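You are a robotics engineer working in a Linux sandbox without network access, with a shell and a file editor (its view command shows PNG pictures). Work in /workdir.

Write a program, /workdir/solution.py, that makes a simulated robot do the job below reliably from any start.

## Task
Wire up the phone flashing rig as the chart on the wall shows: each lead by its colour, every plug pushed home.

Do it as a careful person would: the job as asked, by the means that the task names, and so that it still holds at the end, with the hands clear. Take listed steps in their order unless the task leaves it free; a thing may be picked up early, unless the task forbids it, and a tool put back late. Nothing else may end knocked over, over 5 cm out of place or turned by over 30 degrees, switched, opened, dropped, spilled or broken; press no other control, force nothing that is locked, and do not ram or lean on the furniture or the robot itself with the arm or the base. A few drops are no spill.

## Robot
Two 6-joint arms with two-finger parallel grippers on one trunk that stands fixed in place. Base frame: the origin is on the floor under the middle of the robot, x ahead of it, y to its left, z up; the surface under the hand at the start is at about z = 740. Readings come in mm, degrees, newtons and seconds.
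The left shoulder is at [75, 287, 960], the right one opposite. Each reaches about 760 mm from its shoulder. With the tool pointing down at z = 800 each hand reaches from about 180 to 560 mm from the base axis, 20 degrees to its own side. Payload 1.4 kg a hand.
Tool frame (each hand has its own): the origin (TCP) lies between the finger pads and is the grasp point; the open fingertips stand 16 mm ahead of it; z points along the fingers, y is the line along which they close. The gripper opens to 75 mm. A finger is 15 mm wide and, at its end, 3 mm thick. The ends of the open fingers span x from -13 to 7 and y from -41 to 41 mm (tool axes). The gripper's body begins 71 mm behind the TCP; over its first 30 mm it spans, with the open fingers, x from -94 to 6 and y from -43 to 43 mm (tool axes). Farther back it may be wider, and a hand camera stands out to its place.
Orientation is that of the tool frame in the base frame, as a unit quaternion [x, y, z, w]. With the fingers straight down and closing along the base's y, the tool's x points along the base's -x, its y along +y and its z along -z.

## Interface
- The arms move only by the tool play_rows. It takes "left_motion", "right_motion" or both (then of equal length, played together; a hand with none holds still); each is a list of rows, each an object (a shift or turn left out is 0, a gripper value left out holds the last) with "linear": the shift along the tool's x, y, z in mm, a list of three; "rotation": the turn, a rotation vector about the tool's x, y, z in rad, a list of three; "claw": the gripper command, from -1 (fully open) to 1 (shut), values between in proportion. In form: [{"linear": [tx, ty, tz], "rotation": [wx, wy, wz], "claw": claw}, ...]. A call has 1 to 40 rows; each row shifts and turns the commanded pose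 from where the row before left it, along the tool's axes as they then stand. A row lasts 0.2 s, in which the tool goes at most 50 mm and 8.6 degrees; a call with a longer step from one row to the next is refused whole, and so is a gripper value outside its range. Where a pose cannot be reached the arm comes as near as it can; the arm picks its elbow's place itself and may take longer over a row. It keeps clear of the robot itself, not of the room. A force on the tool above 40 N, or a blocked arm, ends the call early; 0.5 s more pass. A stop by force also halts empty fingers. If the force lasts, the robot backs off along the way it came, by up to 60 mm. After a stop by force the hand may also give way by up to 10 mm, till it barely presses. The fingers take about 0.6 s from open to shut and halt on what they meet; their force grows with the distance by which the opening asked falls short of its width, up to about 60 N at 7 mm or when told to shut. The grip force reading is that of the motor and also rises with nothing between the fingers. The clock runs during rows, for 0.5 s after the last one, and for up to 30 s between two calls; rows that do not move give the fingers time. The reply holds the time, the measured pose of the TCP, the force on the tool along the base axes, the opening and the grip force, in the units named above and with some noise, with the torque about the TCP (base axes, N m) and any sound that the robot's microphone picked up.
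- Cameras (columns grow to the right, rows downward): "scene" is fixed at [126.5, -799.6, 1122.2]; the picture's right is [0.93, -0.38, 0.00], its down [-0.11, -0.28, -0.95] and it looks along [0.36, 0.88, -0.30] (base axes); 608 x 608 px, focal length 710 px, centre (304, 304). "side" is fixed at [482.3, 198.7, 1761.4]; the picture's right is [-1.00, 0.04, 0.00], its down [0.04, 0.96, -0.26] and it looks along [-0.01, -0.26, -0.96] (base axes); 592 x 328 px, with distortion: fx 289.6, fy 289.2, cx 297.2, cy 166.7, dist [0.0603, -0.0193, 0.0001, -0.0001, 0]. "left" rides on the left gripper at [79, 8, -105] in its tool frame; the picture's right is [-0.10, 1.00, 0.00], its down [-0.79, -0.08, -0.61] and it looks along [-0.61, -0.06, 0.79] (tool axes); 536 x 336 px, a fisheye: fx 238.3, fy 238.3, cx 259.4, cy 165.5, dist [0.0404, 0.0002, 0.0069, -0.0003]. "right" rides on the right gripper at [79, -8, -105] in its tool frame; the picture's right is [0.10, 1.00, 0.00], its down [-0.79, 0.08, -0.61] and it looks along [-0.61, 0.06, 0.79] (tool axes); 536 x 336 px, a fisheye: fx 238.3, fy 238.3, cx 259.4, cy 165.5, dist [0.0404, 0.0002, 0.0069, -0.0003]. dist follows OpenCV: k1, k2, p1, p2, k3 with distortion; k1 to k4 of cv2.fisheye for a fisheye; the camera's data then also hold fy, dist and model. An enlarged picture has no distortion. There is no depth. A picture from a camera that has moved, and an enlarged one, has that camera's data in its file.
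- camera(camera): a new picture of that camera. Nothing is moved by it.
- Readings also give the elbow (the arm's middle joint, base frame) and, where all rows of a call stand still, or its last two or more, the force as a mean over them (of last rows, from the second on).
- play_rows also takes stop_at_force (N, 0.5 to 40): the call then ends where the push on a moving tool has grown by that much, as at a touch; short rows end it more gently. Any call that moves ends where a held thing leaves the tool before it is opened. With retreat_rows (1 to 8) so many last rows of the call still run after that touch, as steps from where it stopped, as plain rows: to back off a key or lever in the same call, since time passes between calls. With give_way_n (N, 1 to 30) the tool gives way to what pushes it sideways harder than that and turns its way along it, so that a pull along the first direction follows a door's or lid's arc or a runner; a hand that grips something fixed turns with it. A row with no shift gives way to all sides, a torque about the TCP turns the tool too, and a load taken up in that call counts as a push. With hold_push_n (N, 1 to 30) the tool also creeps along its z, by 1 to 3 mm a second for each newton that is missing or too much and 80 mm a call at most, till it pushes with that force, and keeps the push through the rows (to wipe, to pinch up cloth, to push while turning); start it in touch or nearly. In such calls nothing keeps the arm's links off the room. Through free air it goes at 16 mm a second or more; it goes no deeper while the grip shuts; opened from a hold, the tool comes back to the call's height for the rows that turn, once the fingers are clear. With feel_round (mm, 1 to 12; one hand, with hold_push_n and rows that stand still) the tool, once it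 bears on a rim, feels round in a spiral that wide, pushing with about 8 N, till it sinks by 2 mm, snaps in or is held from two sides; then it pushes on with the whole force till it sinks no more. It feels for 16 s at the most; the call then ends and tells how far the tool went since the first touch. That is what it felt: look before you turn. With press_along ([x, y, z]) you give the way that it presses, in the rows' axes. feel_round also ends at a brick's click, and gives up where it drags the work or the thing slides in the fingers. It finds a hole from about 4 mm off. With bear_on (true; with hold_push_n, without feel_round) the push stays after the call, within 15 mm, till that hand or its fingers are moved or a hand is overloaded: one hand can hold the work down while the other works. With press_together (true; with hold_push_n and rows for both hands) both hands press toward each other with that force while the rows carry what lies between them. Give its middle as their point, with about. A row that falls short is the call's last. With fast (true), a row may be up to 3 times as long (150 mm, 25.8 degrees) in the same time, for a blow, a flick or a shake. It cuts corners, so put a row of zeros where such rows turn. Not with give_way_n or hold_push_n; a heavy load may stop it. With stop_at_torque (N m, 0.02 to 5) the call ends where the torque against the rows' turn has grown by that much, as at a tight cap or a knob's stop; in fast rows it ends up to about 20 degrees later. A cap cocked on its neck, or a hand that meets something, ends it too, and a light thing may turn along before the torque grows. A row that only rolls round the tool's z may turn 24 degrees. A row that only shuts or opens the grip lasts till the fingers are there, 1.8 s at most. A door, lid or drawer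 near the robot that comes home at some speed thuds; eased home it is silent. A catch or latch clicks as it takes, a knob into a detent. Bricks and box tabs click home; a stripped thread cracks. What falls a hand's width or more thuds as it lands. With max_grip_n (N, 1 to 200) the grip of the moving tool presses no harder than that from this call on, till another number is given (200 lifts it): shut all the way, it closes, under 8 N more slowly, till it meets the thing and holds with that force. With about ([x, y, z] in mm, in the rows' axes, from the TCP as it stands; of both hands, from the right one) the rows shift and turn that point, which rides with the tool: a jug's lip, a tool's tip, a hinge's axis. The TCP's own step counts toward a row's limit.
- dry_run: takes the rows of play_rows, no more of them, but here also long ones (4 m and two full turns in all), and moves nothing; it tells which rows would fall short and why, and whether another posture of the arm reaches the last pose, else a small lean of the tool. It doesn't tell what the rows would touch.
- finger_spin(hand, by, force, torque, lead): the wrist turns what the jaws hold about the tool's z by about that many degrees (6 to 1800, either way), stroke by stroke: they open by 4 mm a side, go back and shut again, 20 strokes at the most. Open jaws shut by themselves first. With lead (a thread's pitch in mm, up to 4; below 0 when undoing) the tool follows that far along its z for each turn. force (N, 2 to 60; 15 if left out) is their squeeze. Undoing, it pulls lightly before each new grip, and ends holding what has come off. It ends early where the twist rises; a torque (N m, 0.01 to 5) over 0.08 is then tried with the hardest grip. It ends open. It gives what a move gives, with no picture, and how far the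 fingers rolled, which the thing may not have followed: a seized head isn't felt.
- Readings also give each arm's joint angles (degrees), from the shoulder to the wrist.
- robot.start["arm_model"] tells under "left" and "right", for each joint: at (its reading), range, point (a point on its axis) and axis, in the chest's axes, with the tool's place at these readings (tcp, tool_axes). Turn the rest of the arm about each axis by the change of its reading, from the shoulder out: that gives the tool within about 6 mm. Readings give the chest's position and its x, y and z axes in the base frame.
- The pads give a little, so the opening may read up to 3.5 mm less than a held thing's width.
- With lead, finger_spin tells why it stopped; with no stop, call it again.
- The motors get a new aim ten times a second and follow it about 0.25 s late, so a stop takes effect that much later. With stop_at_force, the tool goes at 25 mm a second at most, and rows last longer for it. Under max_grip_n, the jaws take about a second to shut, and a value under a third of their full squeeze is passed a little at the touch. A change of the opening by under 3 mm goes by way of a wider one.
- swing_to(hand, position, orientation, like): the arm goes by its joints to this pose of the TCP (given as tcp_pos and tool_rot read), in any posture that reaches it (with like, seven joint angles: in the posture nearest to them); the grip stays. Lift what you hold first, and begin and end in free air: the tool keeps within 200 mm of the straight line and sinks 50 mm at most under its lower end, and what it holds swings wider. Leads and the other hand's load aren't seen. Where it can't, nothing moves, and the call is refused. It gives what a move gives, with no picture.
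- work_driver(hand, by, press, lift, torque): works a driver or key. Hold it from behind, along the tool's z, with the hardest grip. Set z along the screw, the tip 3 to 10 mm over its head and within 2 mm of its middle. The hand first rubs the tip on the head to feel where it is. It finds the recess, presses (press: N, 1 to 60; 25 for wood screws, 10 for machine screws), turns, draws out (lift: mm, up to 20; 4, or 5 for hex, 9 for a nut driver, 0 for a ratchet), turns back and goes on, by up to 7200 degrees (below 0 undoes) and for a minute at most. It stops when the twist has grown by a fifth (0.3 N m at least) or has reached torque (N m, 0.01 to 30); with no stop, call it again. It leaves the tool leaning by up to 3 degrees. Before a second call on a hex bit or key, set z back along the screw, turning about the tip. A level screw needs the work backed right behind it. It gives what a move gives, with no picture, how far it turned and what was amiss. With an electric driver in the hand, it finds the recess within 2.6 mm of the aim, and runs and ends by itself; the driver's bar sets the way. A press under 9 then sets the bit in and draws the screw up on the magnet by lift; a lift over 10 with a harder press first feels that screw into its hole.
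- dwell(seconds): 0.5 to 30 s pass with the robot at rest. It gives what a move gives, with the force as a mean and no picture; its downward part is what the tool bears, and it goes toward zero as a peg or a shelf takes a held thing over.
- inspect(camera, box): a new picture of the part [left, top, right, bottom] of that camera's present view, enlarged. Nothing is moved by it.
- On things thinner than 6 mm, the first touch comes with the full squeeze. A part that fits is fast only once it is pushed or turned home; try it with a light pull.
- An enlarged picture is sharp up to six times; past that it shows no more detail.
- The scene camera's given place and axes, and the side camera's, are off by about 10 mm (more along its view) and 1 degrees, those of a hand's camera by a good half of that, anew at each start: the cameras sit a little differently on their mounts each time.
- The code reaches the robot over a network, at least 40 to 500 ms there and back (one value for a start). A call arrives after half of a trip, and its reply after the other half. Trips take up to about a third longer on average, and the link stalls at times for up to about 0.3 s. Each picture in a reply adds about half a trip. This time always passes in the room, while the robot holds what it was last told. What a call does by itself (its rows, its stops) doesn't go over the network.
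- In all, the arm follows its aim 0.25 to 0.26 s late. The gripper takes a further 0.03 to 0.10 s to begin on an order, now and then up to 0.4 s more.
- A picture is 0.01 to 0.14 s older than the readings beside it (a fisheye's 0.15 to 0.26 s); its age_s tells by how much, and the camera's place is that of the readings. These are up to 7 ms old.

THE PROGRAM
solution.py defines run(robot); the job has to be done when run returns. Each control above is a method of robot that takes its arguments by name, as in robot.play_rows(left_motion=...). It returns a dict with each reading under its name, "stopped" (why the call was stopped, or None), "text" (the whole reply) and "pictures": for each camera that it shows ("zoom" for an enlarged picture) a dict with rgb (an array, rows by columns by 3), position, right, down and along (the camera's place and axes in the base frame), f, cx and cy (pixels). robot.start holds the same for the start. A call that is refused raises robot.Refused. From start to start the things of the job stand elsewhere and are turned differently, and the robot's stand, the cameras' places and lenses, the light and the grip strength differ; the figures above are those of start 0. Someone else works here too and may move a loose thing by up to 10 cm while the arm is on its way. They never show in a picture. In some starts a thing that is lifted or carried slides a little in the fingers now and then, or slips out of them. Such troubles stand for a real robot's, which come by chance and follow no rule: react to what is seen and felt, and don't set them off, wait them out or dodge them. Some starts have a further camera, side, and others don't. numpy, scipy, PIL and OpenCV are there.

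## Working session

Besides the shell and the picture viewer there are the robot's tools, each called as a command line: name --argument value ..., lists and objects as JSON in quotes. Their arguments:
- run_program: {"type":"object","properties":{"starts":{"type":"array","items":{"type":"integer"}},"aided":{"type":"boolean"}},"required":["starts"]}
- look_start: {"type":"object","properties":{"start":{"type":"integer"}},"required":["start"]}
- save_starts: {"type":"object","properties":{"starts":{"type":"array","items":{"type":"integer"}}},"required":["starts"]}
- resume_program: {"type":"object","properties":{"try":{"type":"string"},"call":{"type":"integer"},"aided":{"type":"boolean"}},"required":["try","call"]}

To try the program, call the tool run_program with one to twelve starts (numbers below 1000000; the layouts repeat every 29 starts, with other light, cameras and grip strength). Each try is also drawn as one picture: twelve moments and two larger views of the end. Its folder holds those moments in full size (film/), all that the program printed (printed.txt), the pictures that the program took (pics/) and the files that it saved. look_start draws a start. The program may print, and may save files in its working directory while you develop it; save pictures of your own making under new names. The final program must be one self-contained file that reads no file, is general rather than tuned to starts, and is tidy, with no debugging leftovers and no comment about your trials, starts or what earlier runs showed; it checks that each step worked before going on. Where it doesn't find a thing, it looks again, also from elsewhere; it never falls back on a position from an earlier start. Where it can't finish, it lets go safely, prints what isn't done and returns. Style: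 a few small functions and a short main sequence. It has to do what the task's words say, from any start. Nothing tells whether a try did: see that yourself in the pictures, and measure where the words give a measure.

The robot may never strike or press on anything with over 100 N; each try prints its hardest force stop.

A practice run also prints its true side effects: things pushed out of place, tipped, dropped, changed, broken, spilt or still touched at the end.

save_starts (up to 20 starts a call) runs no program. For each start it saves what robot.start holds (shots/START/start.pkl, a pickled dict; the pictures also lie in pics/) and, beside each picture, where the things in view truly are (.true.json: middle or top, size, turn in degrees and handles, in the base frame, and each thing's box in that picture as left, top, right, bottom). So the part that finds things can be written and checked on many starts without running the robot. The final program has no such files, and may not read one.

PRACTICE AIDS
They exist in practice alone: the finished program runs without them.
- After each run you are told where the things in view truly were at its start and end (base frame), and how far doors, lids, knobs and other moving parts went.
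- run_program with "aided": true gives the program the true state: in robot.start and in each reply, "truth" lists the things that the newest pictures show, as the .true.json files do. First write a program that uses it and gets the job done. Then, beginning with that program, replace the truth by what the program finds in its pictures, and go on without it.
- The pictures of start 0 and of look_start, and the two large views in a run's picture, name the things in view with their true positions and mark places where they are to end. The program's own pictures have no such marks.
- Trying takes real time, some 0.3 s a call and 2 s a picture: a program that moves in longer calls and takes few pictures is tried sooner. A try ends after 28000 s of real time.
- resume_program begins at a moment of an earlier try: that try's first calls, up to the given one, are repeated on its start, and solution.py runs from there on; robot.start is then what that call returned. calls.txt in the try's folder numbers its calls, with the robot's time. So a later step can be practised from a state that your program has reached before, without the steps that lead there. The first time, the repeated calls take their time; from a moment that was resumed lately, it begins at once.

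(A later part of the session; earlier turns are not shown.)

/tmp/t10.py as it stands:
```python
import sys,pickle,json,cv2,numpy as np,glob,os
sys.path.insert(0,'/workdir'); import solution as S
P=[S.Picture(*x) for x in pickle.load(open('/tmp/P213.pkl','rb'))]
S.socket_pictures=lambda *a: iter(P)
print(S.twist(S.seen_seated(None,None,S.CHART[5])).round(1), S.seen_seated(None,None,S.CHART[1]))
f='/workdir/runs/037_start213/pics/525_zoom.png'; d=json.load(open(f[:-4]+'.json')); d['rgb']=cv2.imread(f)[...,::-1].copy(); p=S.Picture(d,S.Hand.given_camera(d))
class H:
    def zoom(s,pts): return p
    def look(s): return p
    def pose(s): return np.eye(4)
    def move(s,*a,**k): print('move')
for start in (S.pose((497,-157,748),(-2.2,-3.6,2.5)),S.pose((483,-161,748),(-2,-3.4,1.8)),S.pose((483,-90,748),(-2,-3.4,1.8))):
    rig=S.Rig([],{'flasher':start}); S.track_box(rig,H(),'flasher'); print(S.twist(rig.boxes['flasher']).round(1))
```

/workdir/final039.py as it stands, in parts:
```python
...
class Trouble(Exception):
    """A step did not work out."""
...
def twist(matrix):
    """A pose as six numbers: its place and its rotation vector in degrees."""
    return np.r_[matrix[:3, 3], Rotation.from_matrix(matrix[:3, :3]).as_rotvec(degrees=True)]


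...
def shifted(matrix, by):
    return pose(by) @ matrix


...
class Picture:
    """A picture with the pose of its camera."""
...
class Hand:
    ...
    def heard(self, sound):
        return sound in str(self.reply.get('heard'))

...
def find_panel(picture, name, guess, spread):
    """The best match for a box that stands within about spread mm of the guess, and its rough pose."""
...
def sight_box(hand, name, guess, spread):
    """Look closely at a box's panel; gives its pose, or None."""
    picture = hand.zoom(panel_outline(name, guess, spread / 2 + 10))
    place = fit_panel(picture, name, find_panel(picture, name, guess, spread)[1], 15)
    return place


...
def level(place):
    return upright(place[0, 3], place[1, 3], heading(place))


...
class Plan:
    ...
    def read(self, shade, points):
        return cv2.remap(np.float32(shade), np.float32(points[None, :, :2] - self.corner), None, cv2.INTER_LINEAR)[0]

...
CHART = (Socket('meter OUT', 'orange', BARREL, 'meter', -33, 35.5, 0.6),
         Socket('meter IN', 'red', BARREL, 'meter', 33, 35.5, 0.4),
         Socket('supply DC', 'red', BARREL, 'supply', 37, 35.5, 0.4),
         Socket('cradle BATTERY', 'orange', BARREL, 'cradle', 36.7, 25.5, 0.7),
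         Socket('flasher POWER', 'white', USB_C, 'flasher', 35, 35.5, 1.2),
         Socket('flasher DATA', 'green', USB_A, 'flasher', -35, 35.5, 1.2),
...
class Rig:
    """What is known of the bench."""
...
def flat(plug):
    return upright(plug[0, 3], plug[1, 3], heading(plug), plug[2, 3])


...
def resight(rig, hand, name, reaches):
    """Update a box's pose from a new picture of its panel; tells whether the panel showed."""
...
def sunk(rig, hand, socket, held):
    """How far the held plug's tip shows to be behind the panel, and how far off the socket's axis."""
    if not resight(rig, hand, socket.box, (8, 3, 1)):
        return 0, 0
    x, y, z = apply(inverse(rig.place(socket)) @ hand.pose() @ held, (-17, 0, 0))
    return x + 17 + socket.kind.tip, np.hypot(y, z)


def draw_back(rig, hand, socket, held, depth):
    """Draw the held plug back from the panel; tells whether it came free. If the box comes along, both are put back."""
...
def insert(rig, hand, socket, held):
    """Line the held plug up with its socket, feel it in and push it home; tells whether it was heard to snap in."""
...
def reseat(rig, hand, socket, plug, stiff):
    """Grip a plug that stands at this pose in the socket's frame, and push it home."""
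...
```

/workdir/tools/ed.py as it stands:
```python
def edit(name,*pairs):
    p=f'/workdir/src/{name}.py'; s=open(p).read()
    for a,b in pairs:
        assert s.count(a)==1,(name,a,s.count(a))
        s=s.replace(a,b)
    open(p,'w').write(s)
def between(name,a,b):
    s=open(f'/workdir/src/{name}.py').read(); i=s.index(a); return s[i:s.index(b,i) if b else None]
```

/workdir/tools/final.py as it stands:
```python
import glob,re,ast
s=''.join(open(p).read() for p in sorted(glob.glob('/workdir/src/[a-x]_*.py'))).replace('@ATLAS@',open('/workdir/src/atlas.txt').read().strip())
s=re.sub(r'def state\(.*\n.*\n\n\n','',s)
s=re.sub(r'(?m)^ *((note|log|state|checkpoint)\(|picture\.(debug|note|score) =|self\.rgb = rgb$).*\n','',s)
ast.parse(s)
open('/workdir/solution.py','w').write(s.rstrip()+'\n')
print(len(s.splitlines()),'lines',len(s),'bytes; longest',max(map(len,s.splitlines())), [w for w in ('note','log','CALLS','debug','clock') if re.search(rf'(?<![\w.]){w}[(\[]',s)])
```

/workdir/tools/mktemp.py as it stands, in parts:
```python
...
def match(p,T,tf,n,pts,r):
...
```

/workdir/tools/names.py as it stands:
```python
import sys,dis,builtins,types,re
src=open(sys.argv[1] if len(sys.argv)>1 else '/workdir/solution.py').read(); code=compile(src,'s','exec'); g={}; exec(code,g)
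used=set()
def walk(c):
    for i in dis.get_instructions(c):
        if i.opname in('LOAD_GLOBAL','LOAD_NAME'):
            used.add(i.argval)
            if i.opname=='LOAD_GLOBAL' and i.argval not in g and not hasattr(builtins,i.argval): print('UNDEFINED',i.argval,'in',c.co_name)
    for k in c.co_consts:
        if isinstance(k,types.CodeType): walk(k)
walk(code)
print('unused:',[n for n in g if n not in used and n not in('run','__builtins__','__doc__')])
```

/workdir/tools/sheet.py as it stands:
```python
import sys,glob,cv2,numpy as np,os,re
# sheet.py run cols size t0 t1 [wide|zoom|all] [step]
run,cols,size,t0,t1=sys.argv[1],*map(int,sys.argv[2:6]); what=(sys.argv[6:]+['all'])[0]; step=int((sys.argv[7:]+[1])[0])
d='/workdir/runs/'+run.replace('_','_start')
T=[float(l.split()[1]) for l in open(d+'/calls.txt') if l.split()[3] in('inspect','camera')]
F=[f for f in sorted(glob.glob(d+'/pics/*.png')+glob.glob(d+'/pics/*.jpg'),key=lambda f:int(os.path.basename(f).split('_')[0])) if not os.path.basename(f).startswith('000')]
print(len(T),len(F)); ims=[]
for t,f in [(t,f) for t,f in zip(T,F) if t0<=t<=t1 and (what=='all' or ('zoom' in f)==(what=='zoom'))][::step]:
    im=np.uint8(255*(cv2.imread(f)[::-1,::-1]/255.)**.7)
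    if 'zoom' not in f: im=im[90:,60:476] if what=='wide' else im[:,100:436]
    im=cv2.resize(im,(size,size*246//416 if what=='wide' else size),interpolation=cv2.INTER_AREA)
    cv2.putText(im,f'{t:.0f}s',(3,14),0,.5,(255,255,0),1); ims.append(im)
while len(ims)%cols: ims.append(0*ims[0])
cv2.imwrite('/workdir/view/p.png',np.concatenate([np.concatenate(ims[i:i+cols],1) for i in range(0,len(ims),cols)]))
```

View /workdir/view/p.png

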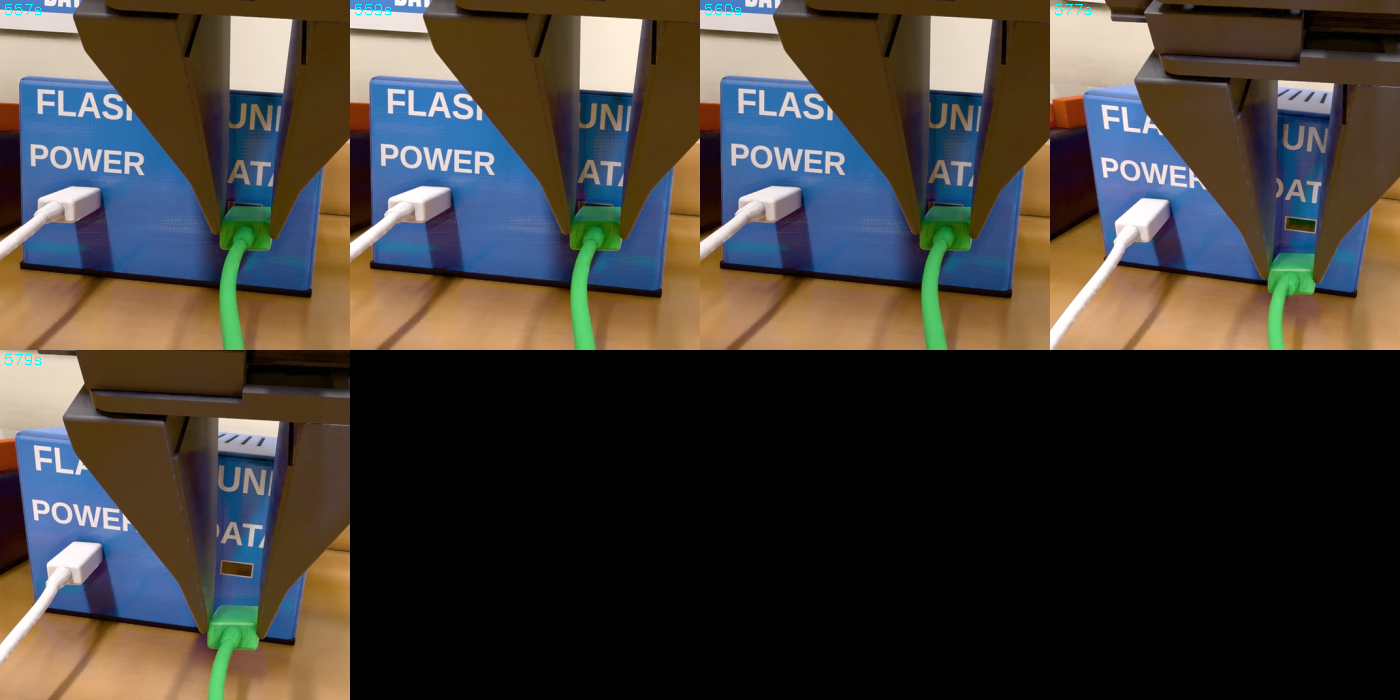

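```bash
cd /workdir && python3 - <<'EOF'
import glob,re
for f in sorted(glob.glob('/workdir/runs/0[23]*/notes.txt')):
    L=open(f).read().splitlines()
    for i,l in enumerate(L):
        if re.match(r'(free|caught) \[',l):
            e=[x.split('entered True')[1] for x in L[max(0,i-6):i] if 'entered True' in x]
            nxt=next((x for x in L[i:i+14] if 'seat ' in x and 'proud' in x),'') if l.startswith('caught') else ''
            print(f.split('/')[-2],l,e,nxt[-90:])
EOF
python3 tools/sheet.py 039_250 12 116 560 1300 all 1
```

```text
033_start100 caught [6.9, 0.2, -5.9] [' 6.37 -2.77 5.3', ' 5.9 -2.95 4.14'] [46 seat] seat meter OUT [-5.8 -0.1  0.7  3.4 -1.2  2.2] 0.83 proud 5.19
033_start100 caught [2.0, 1.8, 0.0] [' 1.97 3.99 5.34', ' 0.31 15.73 12.32'] [181 seat] seat cradle PHONE [0. 0. 0. 0. 0. 0.] 0 proud -1.9
033_start103 caught [2.0, -1.1, -1.1] [' 7.21 -1.67 5.2', ' -2.88 -2.75 5.22'] [77 seat] seat supply DC [0. 0. 0. 0. 0. 0.] 0 proud -0.4
033_start103 caught [5.6, -1.6, -5.6] [' 8.47 3.51 6.3', ' 7.69 3.29 5.35'] [104 seat] seat supply DC [-5.7  0.6  0.4  7.6 -1.6 -3.1] 0.88 proud 5.29
033_start103 caught [3.2, 0.3, -3.0] [' 3.89 -3.18 4.23', ' -0.54 -3.04 3.2'] [171 seat] seat flasher DATA [0. 0. 0. 0. 0. 0.] 0 proud -1.2
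033_start107 caught [1.2, -0.5, -1.5] [' 5.01 4.48 1.11', ' -5.95 6.02 2.03'] [64 seat] seat meter IN [0. 0. 0. 0. 0. 0.] 0 proud -0.4
033_start107 caught [2.3, 0.3, -0.8] [] [154 seat] seat flasher DATA [0. 0. 0. 0. 0. 0.] 0 proud -1.2
033_start107 free [2.6, -1.1, -0.4] [' -0.19 3.6 -5.86', ' -18.68 7.86 -11.91'] 
033_start110 free [1.6, 2.0, -0.6] [' -2.41 -20.51 -19.03', ' -18.05 -27.8 -28.36'] 
033_start110 free [1.7, 0.5, -0.7] [' -2.4 -2.17 -1.4', ' -13.64 -5.17 -1.54'] 
033_start110 caught [4.8, -6.4, -0.3] [] [112 seat] seat cradle BATTERY [ -3.6   2.    1.  -34.2 -14.2  21.2] 0.11 proud 2.9
033_start112 caught [3.3, -3.0, -3.2] [' 4.62 4.37 1.23', ' -0.93 4.37 -0.26'] [114 seat] seat cradle BATTERY [-1.8  0.1 -2.2 15.8 24.4 -9.2] 0.23 proud 1.12
033_start113 free [-1.3, 1.1, -2.0] [' 4.09 4.69 1.24', ' -10.91 9.3 -5.34'] 
033_start113 free [1.6, 0.2, 1.5] [' -14.37 4.01 -29.06', ' -29.45 6.26 -29.08'] 
033_start113 caught [2.4, -0.9, -1.2] [' -6.56 9.71 -13.92', ' -13.11 11.86 -12.24'] [211 seat] seat supply USB [-2.1 -2.5 -7.   7.6 18.5 12. ] 0.4 proud 0.56
033_start114 caught [5.4, 0.4, -4.6] [' 7.7 1.79 4.54', ' 7.55 2.04 3.61'] [81 seat] seat meter IN [-3.9  0.2  0.7 -1.3  0.6 -2.1] 0.9 proud 3.49
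033_start114 free [2.7, -1.5, -0.2] [' 0.61 3.96 -5.51', ' -19.22 12.3 -14.82'] 
033_start114 caught [2.7, -1.5, -0.5] [] [220 seat] seat supply USB [-6.1 -2.4 -3.8  3.3 16.4  4.9] 0.41 proud 4.64
396 396
```

View /workdir/view/p.png

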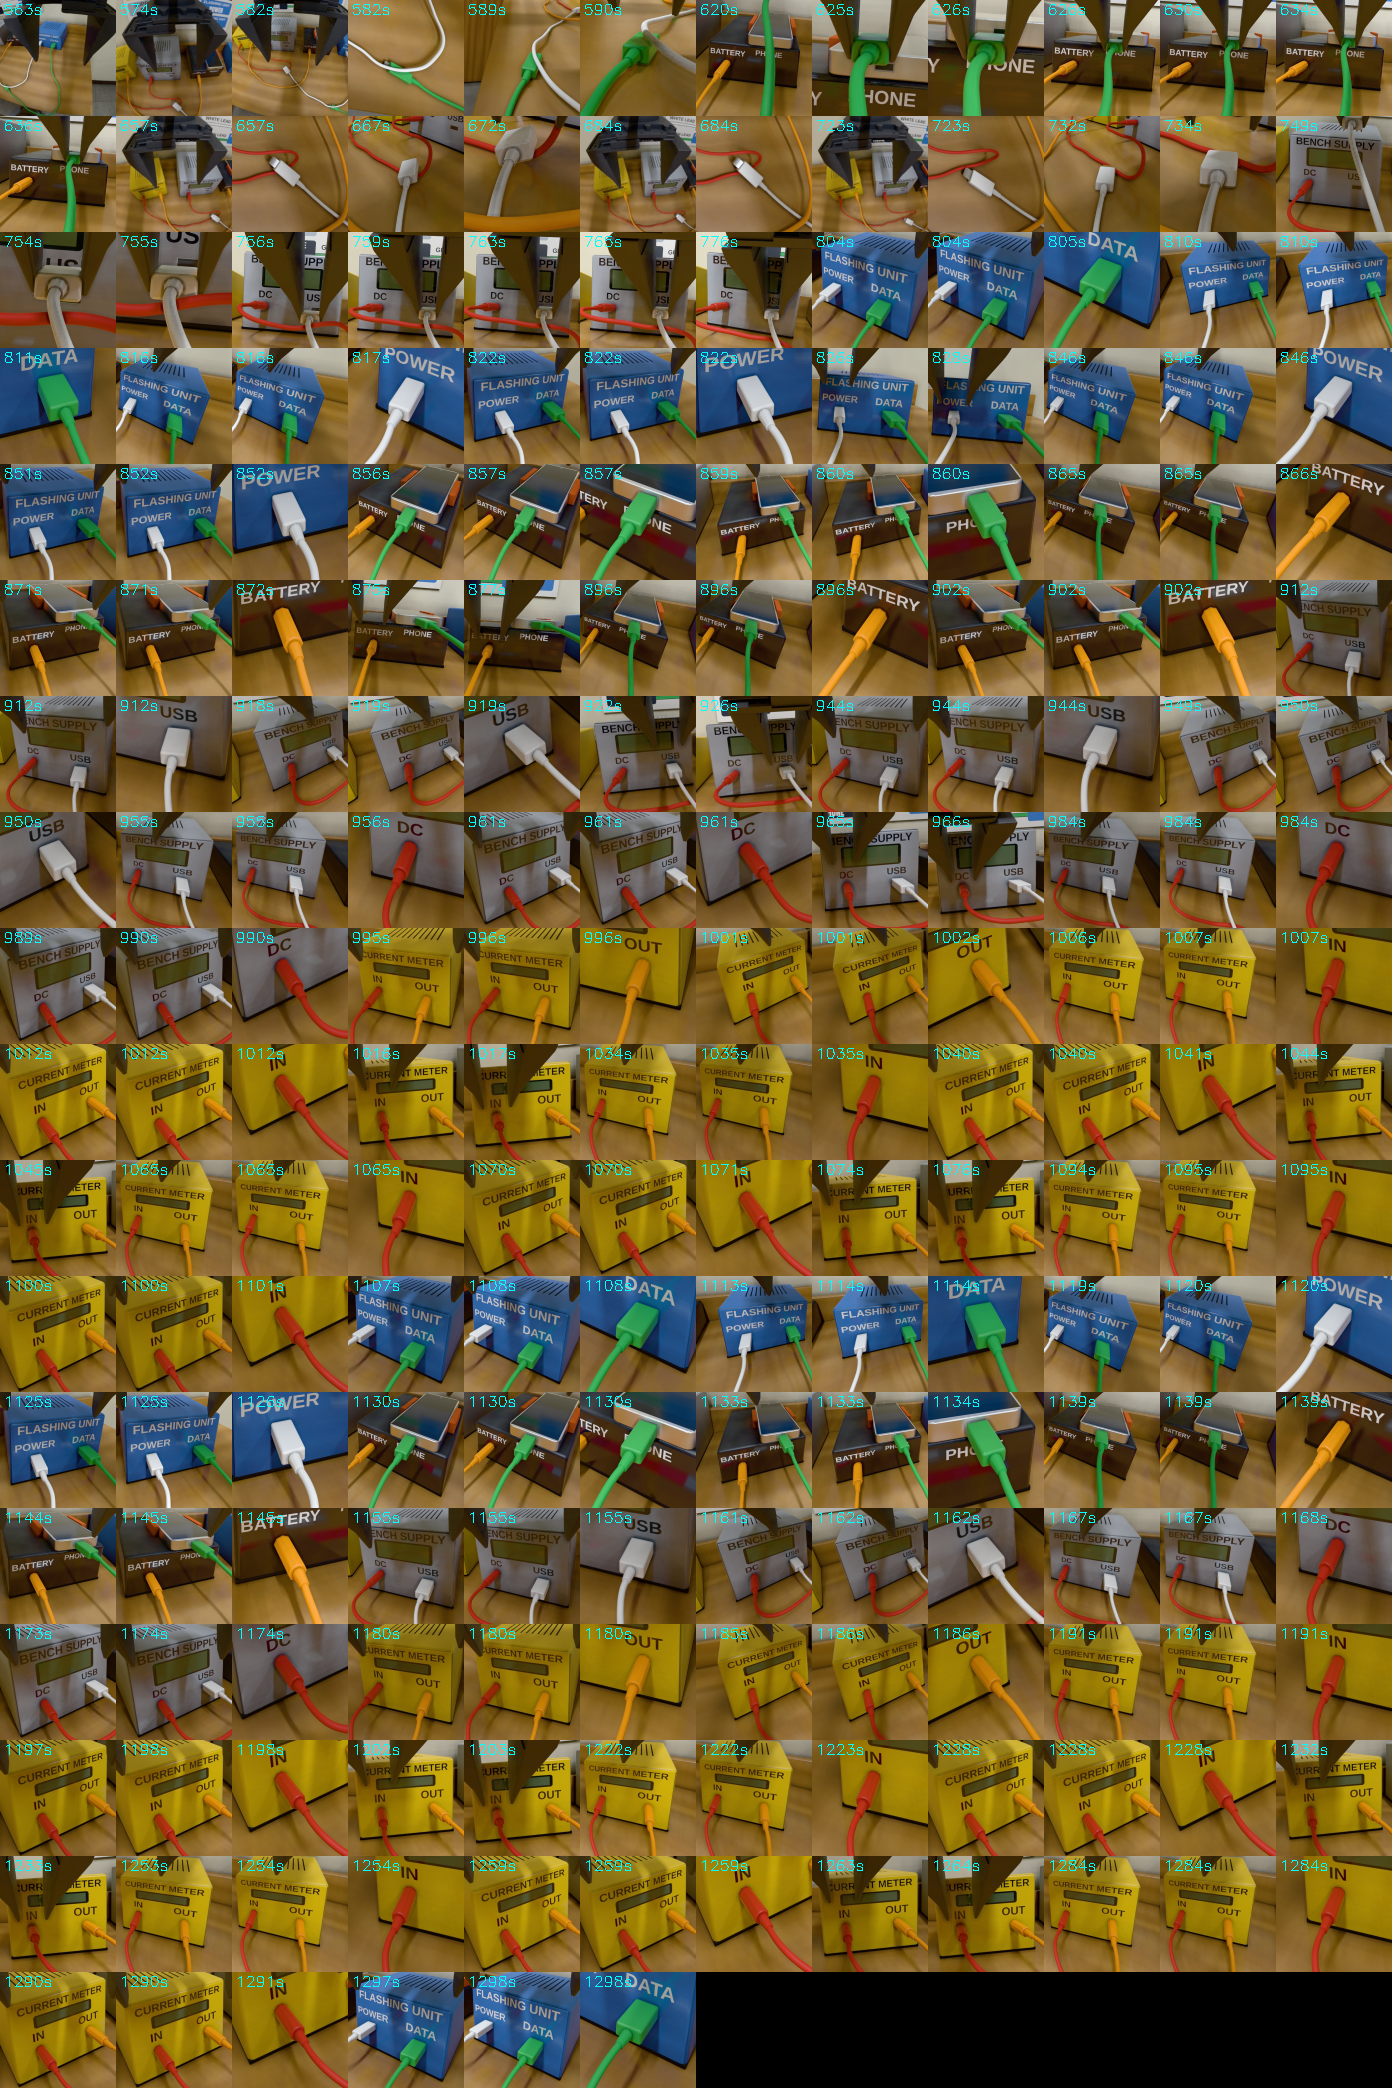

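```bash
cd /workdir && python3 tools/sheet.py 039_225 14 100 150 1450 all 2
```

```text
243 243
```

View /workdir/view/p.png

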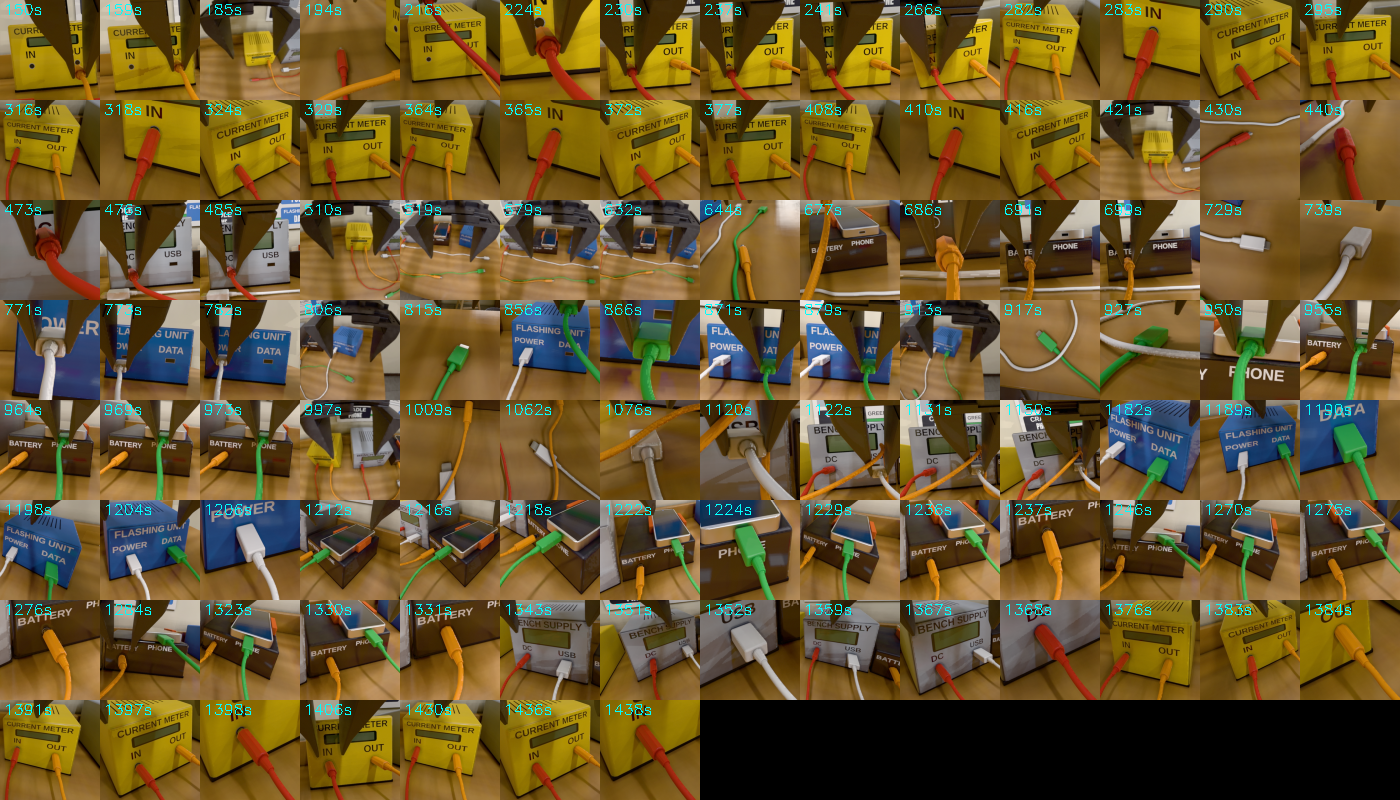

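```bash
cd /workdir && python3 tools/sheet.py 039_225 4 350 1000 1128 all 1; awk '$2>1000 && $2<1122' runs/039_start225/calls.txt | awk '{printf "%s %s %s; ",$1,$2,substr($4,1,1)}'
```

```text
243 243
616 1003.6 p; 617 1004.6 p; 618 1005.7 p; 619 1007.6 p; 620 1007.9 c; 621 1008.6 i; 622 1011.1 p; 623 1012.8 p; 624 1014.5 p; 625 1015.7 p; 626 1017.0 p; 627 1018.7 p; 628 1019.9 p; 629 1021.2 p; 630 1022.5 p; 631 1023.8 p; 632 1025.4 p; 633 1026.7 p; 634 1028.0 p; 635 1029.2 p; 636 1030.5 p; 637 1031.8 p; 638 1033.0 p; 639 1034.7 p; 640 1036.4 p; 641 1037.9 p; 642 1039.3 p; 643 1041.0 p; 644 1042.7 p; 645 1044.1 p; 646 1045.4 p; 647 1046.7 p; 648 1048.0 p; 649 1050.1 p; 650 1052.4 p; 651 1054.1 p; 652 1058.5 p; 653 1061.4 p; 654 1061.8 c; 655 1062.5 i; 656 1064.7 p; 657 1067.5 p; 658 1069.2 p; 659 1069.6 i; 660 1071.3 p; 661 1072.6 p; 662 1073.9 p; 663 1075.1 p; 664 1075.5 i; 665 1077.0 p; 666 1078.7 p; 667 1080.0 p; 668 1081.2 p; 669 1082.5 p; 670 1083.8 p; 671 1085.1 p; 672 1086.3 p; 673 1088.0 p; 674 1089.3 p; 675 1090.5 p; 676 1091.8 p; 677 1093.1 p; 678 1094.4 p; 679 1095.6 p; 680 1096.9 p; 681 1098.2 p; 682 1099.5 p; 683 1101.3 p; 684 1103.6 p; 685 1106.3 p; 686 1107.8 p; 687 1110.2 p; 688 1111.7 p; 689 1112.0 i; 690 1113.7 p; 691 1115.4 p; 692 1116.6 p; 693 1117.9 p; 694 1119.2 p; 695 1119.6 i; 696 1121.0 p; 697 1121.4 i; 
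```

View /workdir/view/p.png

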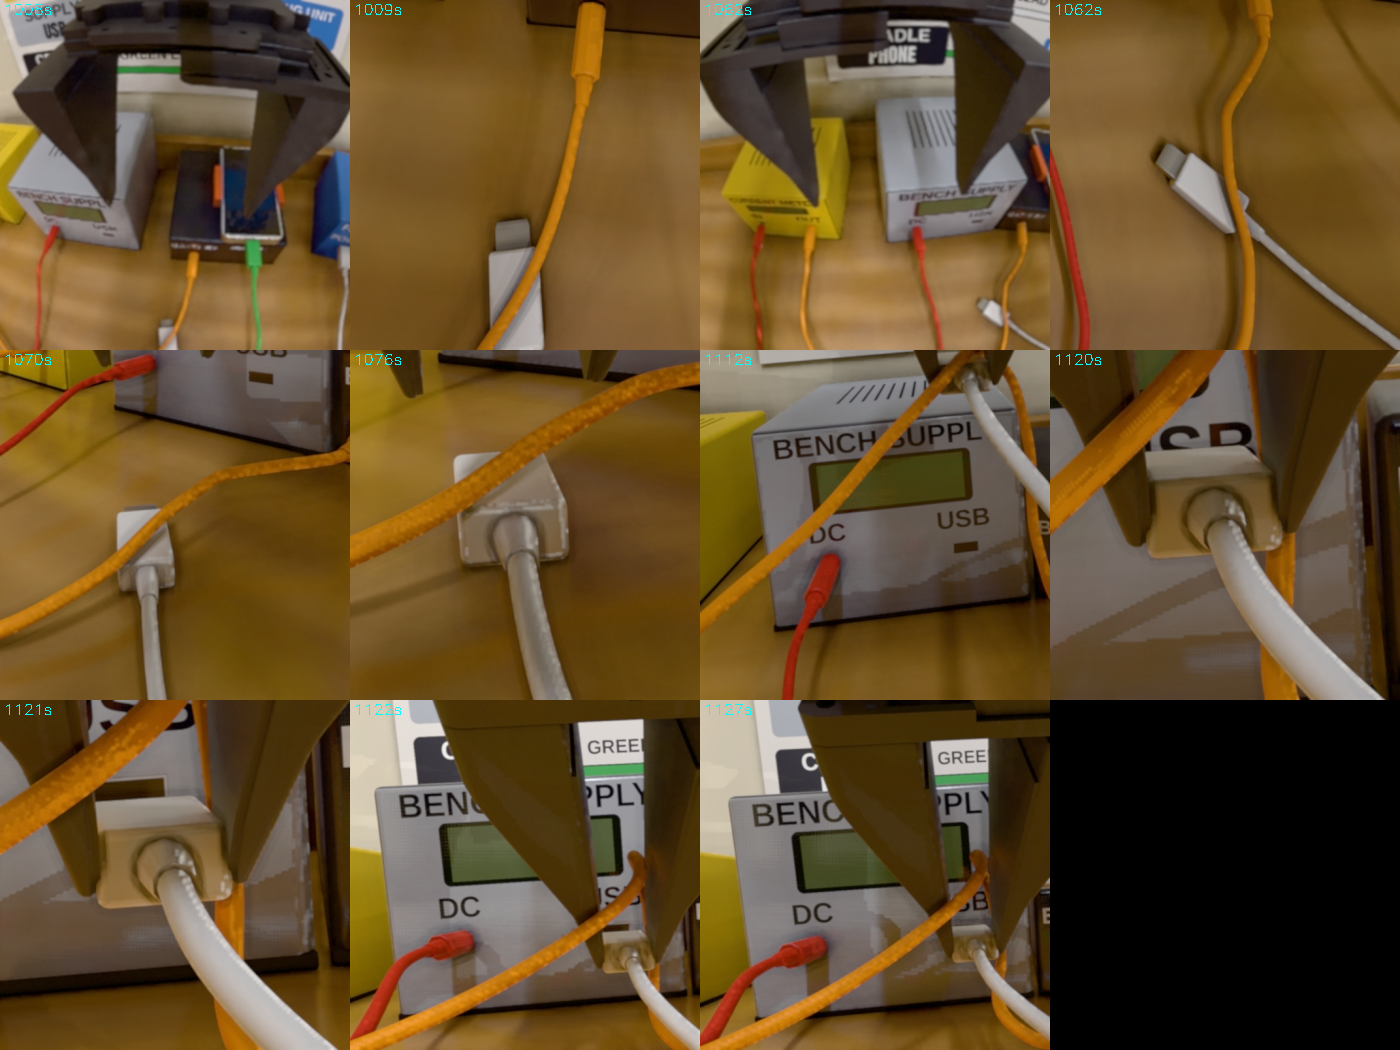

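```bash
cd /workdir && cat > /tmp/e3.py <<'EOF'
import sys; sys.path.insert(0,'/workdir/tools')
from ed import edit,between
edit('i_insert',(between('i_insert','def box_guesses','def before'),'''def refind(rig, hand, name, guess):
    """Search a close picture for a box that has moved to near the guess; tells whether it showed."""
    place = sight_box(hand, name, level(guess), 36)
    if place is not None:
        rig.boxes[name] = flat(place)
    return place is not None and resight(rig, hand, name, (12, 4, 2))


def track_box(rig, hand, name):
    """Make sure from a safe height where the box stands, as it may have been moved."""
    if resight(rig, hand, name, (12, 4, 2)) or refind(rig, hand, name, rig.boxes[name]):
        return
    for back in (0, 90):
        hand.move(shifted(hand.pose(), (-back, 0, 0)), step=12, tries=1)
        if refind(rig, hand, name, find_panel(hand.look(), name, level(rig.boxes[name]), 110)[1]):
            return
    raise Trouble(f'the {name} cannot be seen')


'''),
("    if not resight(rig, hand, socket.box, (8, 3, 1)):\n        return 0, 0\n",
 "    if not (resight(rig, hand, socket.box, (8, 3, 1)) or refind(rig, hand, socket.box, rig.boxes[socket.box])):\n        return 0, 0\n"),
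("""    free = not hand.heard('snap') and sunk(rig, hand, socket, held)[0] < depth - 11
""","""    left, off = sunk(rig, hand, socket, held)
    free = not hand.heard('snap') and (left < depth - 3 or off > 10)
"""))
EOF
python3 /tmp/e3.py && python3 tools/final.py && python3 tools/names.py && diff final039.py solution.py; cat >> /tmp/t10.py <<'EOF'
sys.path.insert(0,'/workdir/tools')
G={'__name__':'x'}; exec(open('/workdir/tools/reseat.py').read(),G)
for run,name,ts in (('037_220','cradle',(705,828,847)),('039_242','flasher',(577,579))):
    sh=G['shots'](run); T=np.array(list(sh))
    for t in ts:
        q=G['pic'](sh[T[np.argmin(abs(T-t))]]); p=S.Picture(q.data,q.pose)
        rig=S.Rig([],{name:G['true_box'](int(run[-3:]),name)}); ok=S.refind(rig,H(),name,rig.boxes[name]); print(run,t,ok,S.twist(rig.boxes[name]).round(1))
H.play=lambda s,rows:None; H.rows_to=lambda s,*a:[]; H.heard=lambda s,x:False; H.let_up=lambda s,x:None
print(S.draw_back(rig,H(),S.CHART[5],np.eye(4),0), S.draw_back(rig,H(),S.CHART[5],rig.place(S.CHART[5]),10))
EOF
python3 /tmp/t10.py; rm -rf __pycache__; cp solution.py final040.py; rm -rf src040; cp -r src src040
```

```text
1343 lines 67809 bytes; longest 128 []
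unused: []
1074,1079c1074,1079
< def box_guesses(hand, name, last):
<     """Where a box that has moved may stand: near its last place, else where wide pictures suggest."""
<     yield last
<     for back in (0, 90):
<         hand.move(shifted(hand.pose(), (-back, 0, 0)), step=12, tries=1)
<         yield level(find_panel(hand.look(), name, last, 110)[1])
---
> def refind(rig, hand, name, guess):
>     """Search a close picture for a box that has moved to near the guess; tells whether it showed."""
>     place = sight_box(hand, name, level(guess), 36)
>     if place is not None:
>         rig.boxes[name] = flat(place)
>     return place is not None and resight(rig, hand, name, (12, 4, 2))
1084c1084
<     if resight(rig, hand, name, (12, 4, 2)):
---
>     if resight(rig, hand, name, (12, 4, 2)) or refind(rig, hand, name, rig.boxes[name]):
1086,1090c1086,1088
<     for guess in box_guesses(hand, name, level(rig.boxes[name])):
<         place = sight_box(hand, name, guess, 36)
<         if place is not None:
<             rig.boxes[name] = level(place)
<             resight(rig, hand, name, (12, 4, 2))
---
>     for back in (0, 90):
>         hand.move(shifted(hand.pose(), (-back, 0, 0)), step=12, tries=1)
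>         if refind(rig, hand, name, find_panel(hand.look(), name, level(rig.boxes[name]), 110)[1]):
1170c1168
<     if not resight(rig, hand, socket.box, (8, 3, 1)):
---
>     if not (resight(rig, hand, socket.box, (8, 3, 1)) or refind(rig, hand, socket.box, rig.boxes[socket.box])):
1180c1178,1179
<     free = not hand.heard('snap') and sunk(rig, hand, socket, held)[0] < depth - 11
---
>     left, off = sunk(rig, hand, socket, held)
>     free = not hand.heard('snap') and (left < depth - 3 or off > 10)
[-5.9  0.6  0.5 -1.1  1.9 -5.5] None
[ 505.7 -169.8  748.2   -2.2   -3.6    8.6]
[ 505.7 -169.8  748.2   -2.2   -3.6    8.6]
move
[ 505.7 -169.8  748.2   -2.2   -3.6    8.6]
037_220 705 True [ 491.1 -111.7  734.5   -1.2    1.6   11.7]
037_220 828 True [ 490.6 -108.8  733.7   -1.2    1.7   12.1]
037_220 847 True [ 489.3 -109.8  736.    -1.2    3.2   11.8]
039_242 577 True [ 479.8 -158.3  746.9   -2.2   -3.9    1.8]
039_242 579 True [ 475.3 -157.1  745.5   -2.4   -3.     1.9]
True False
```

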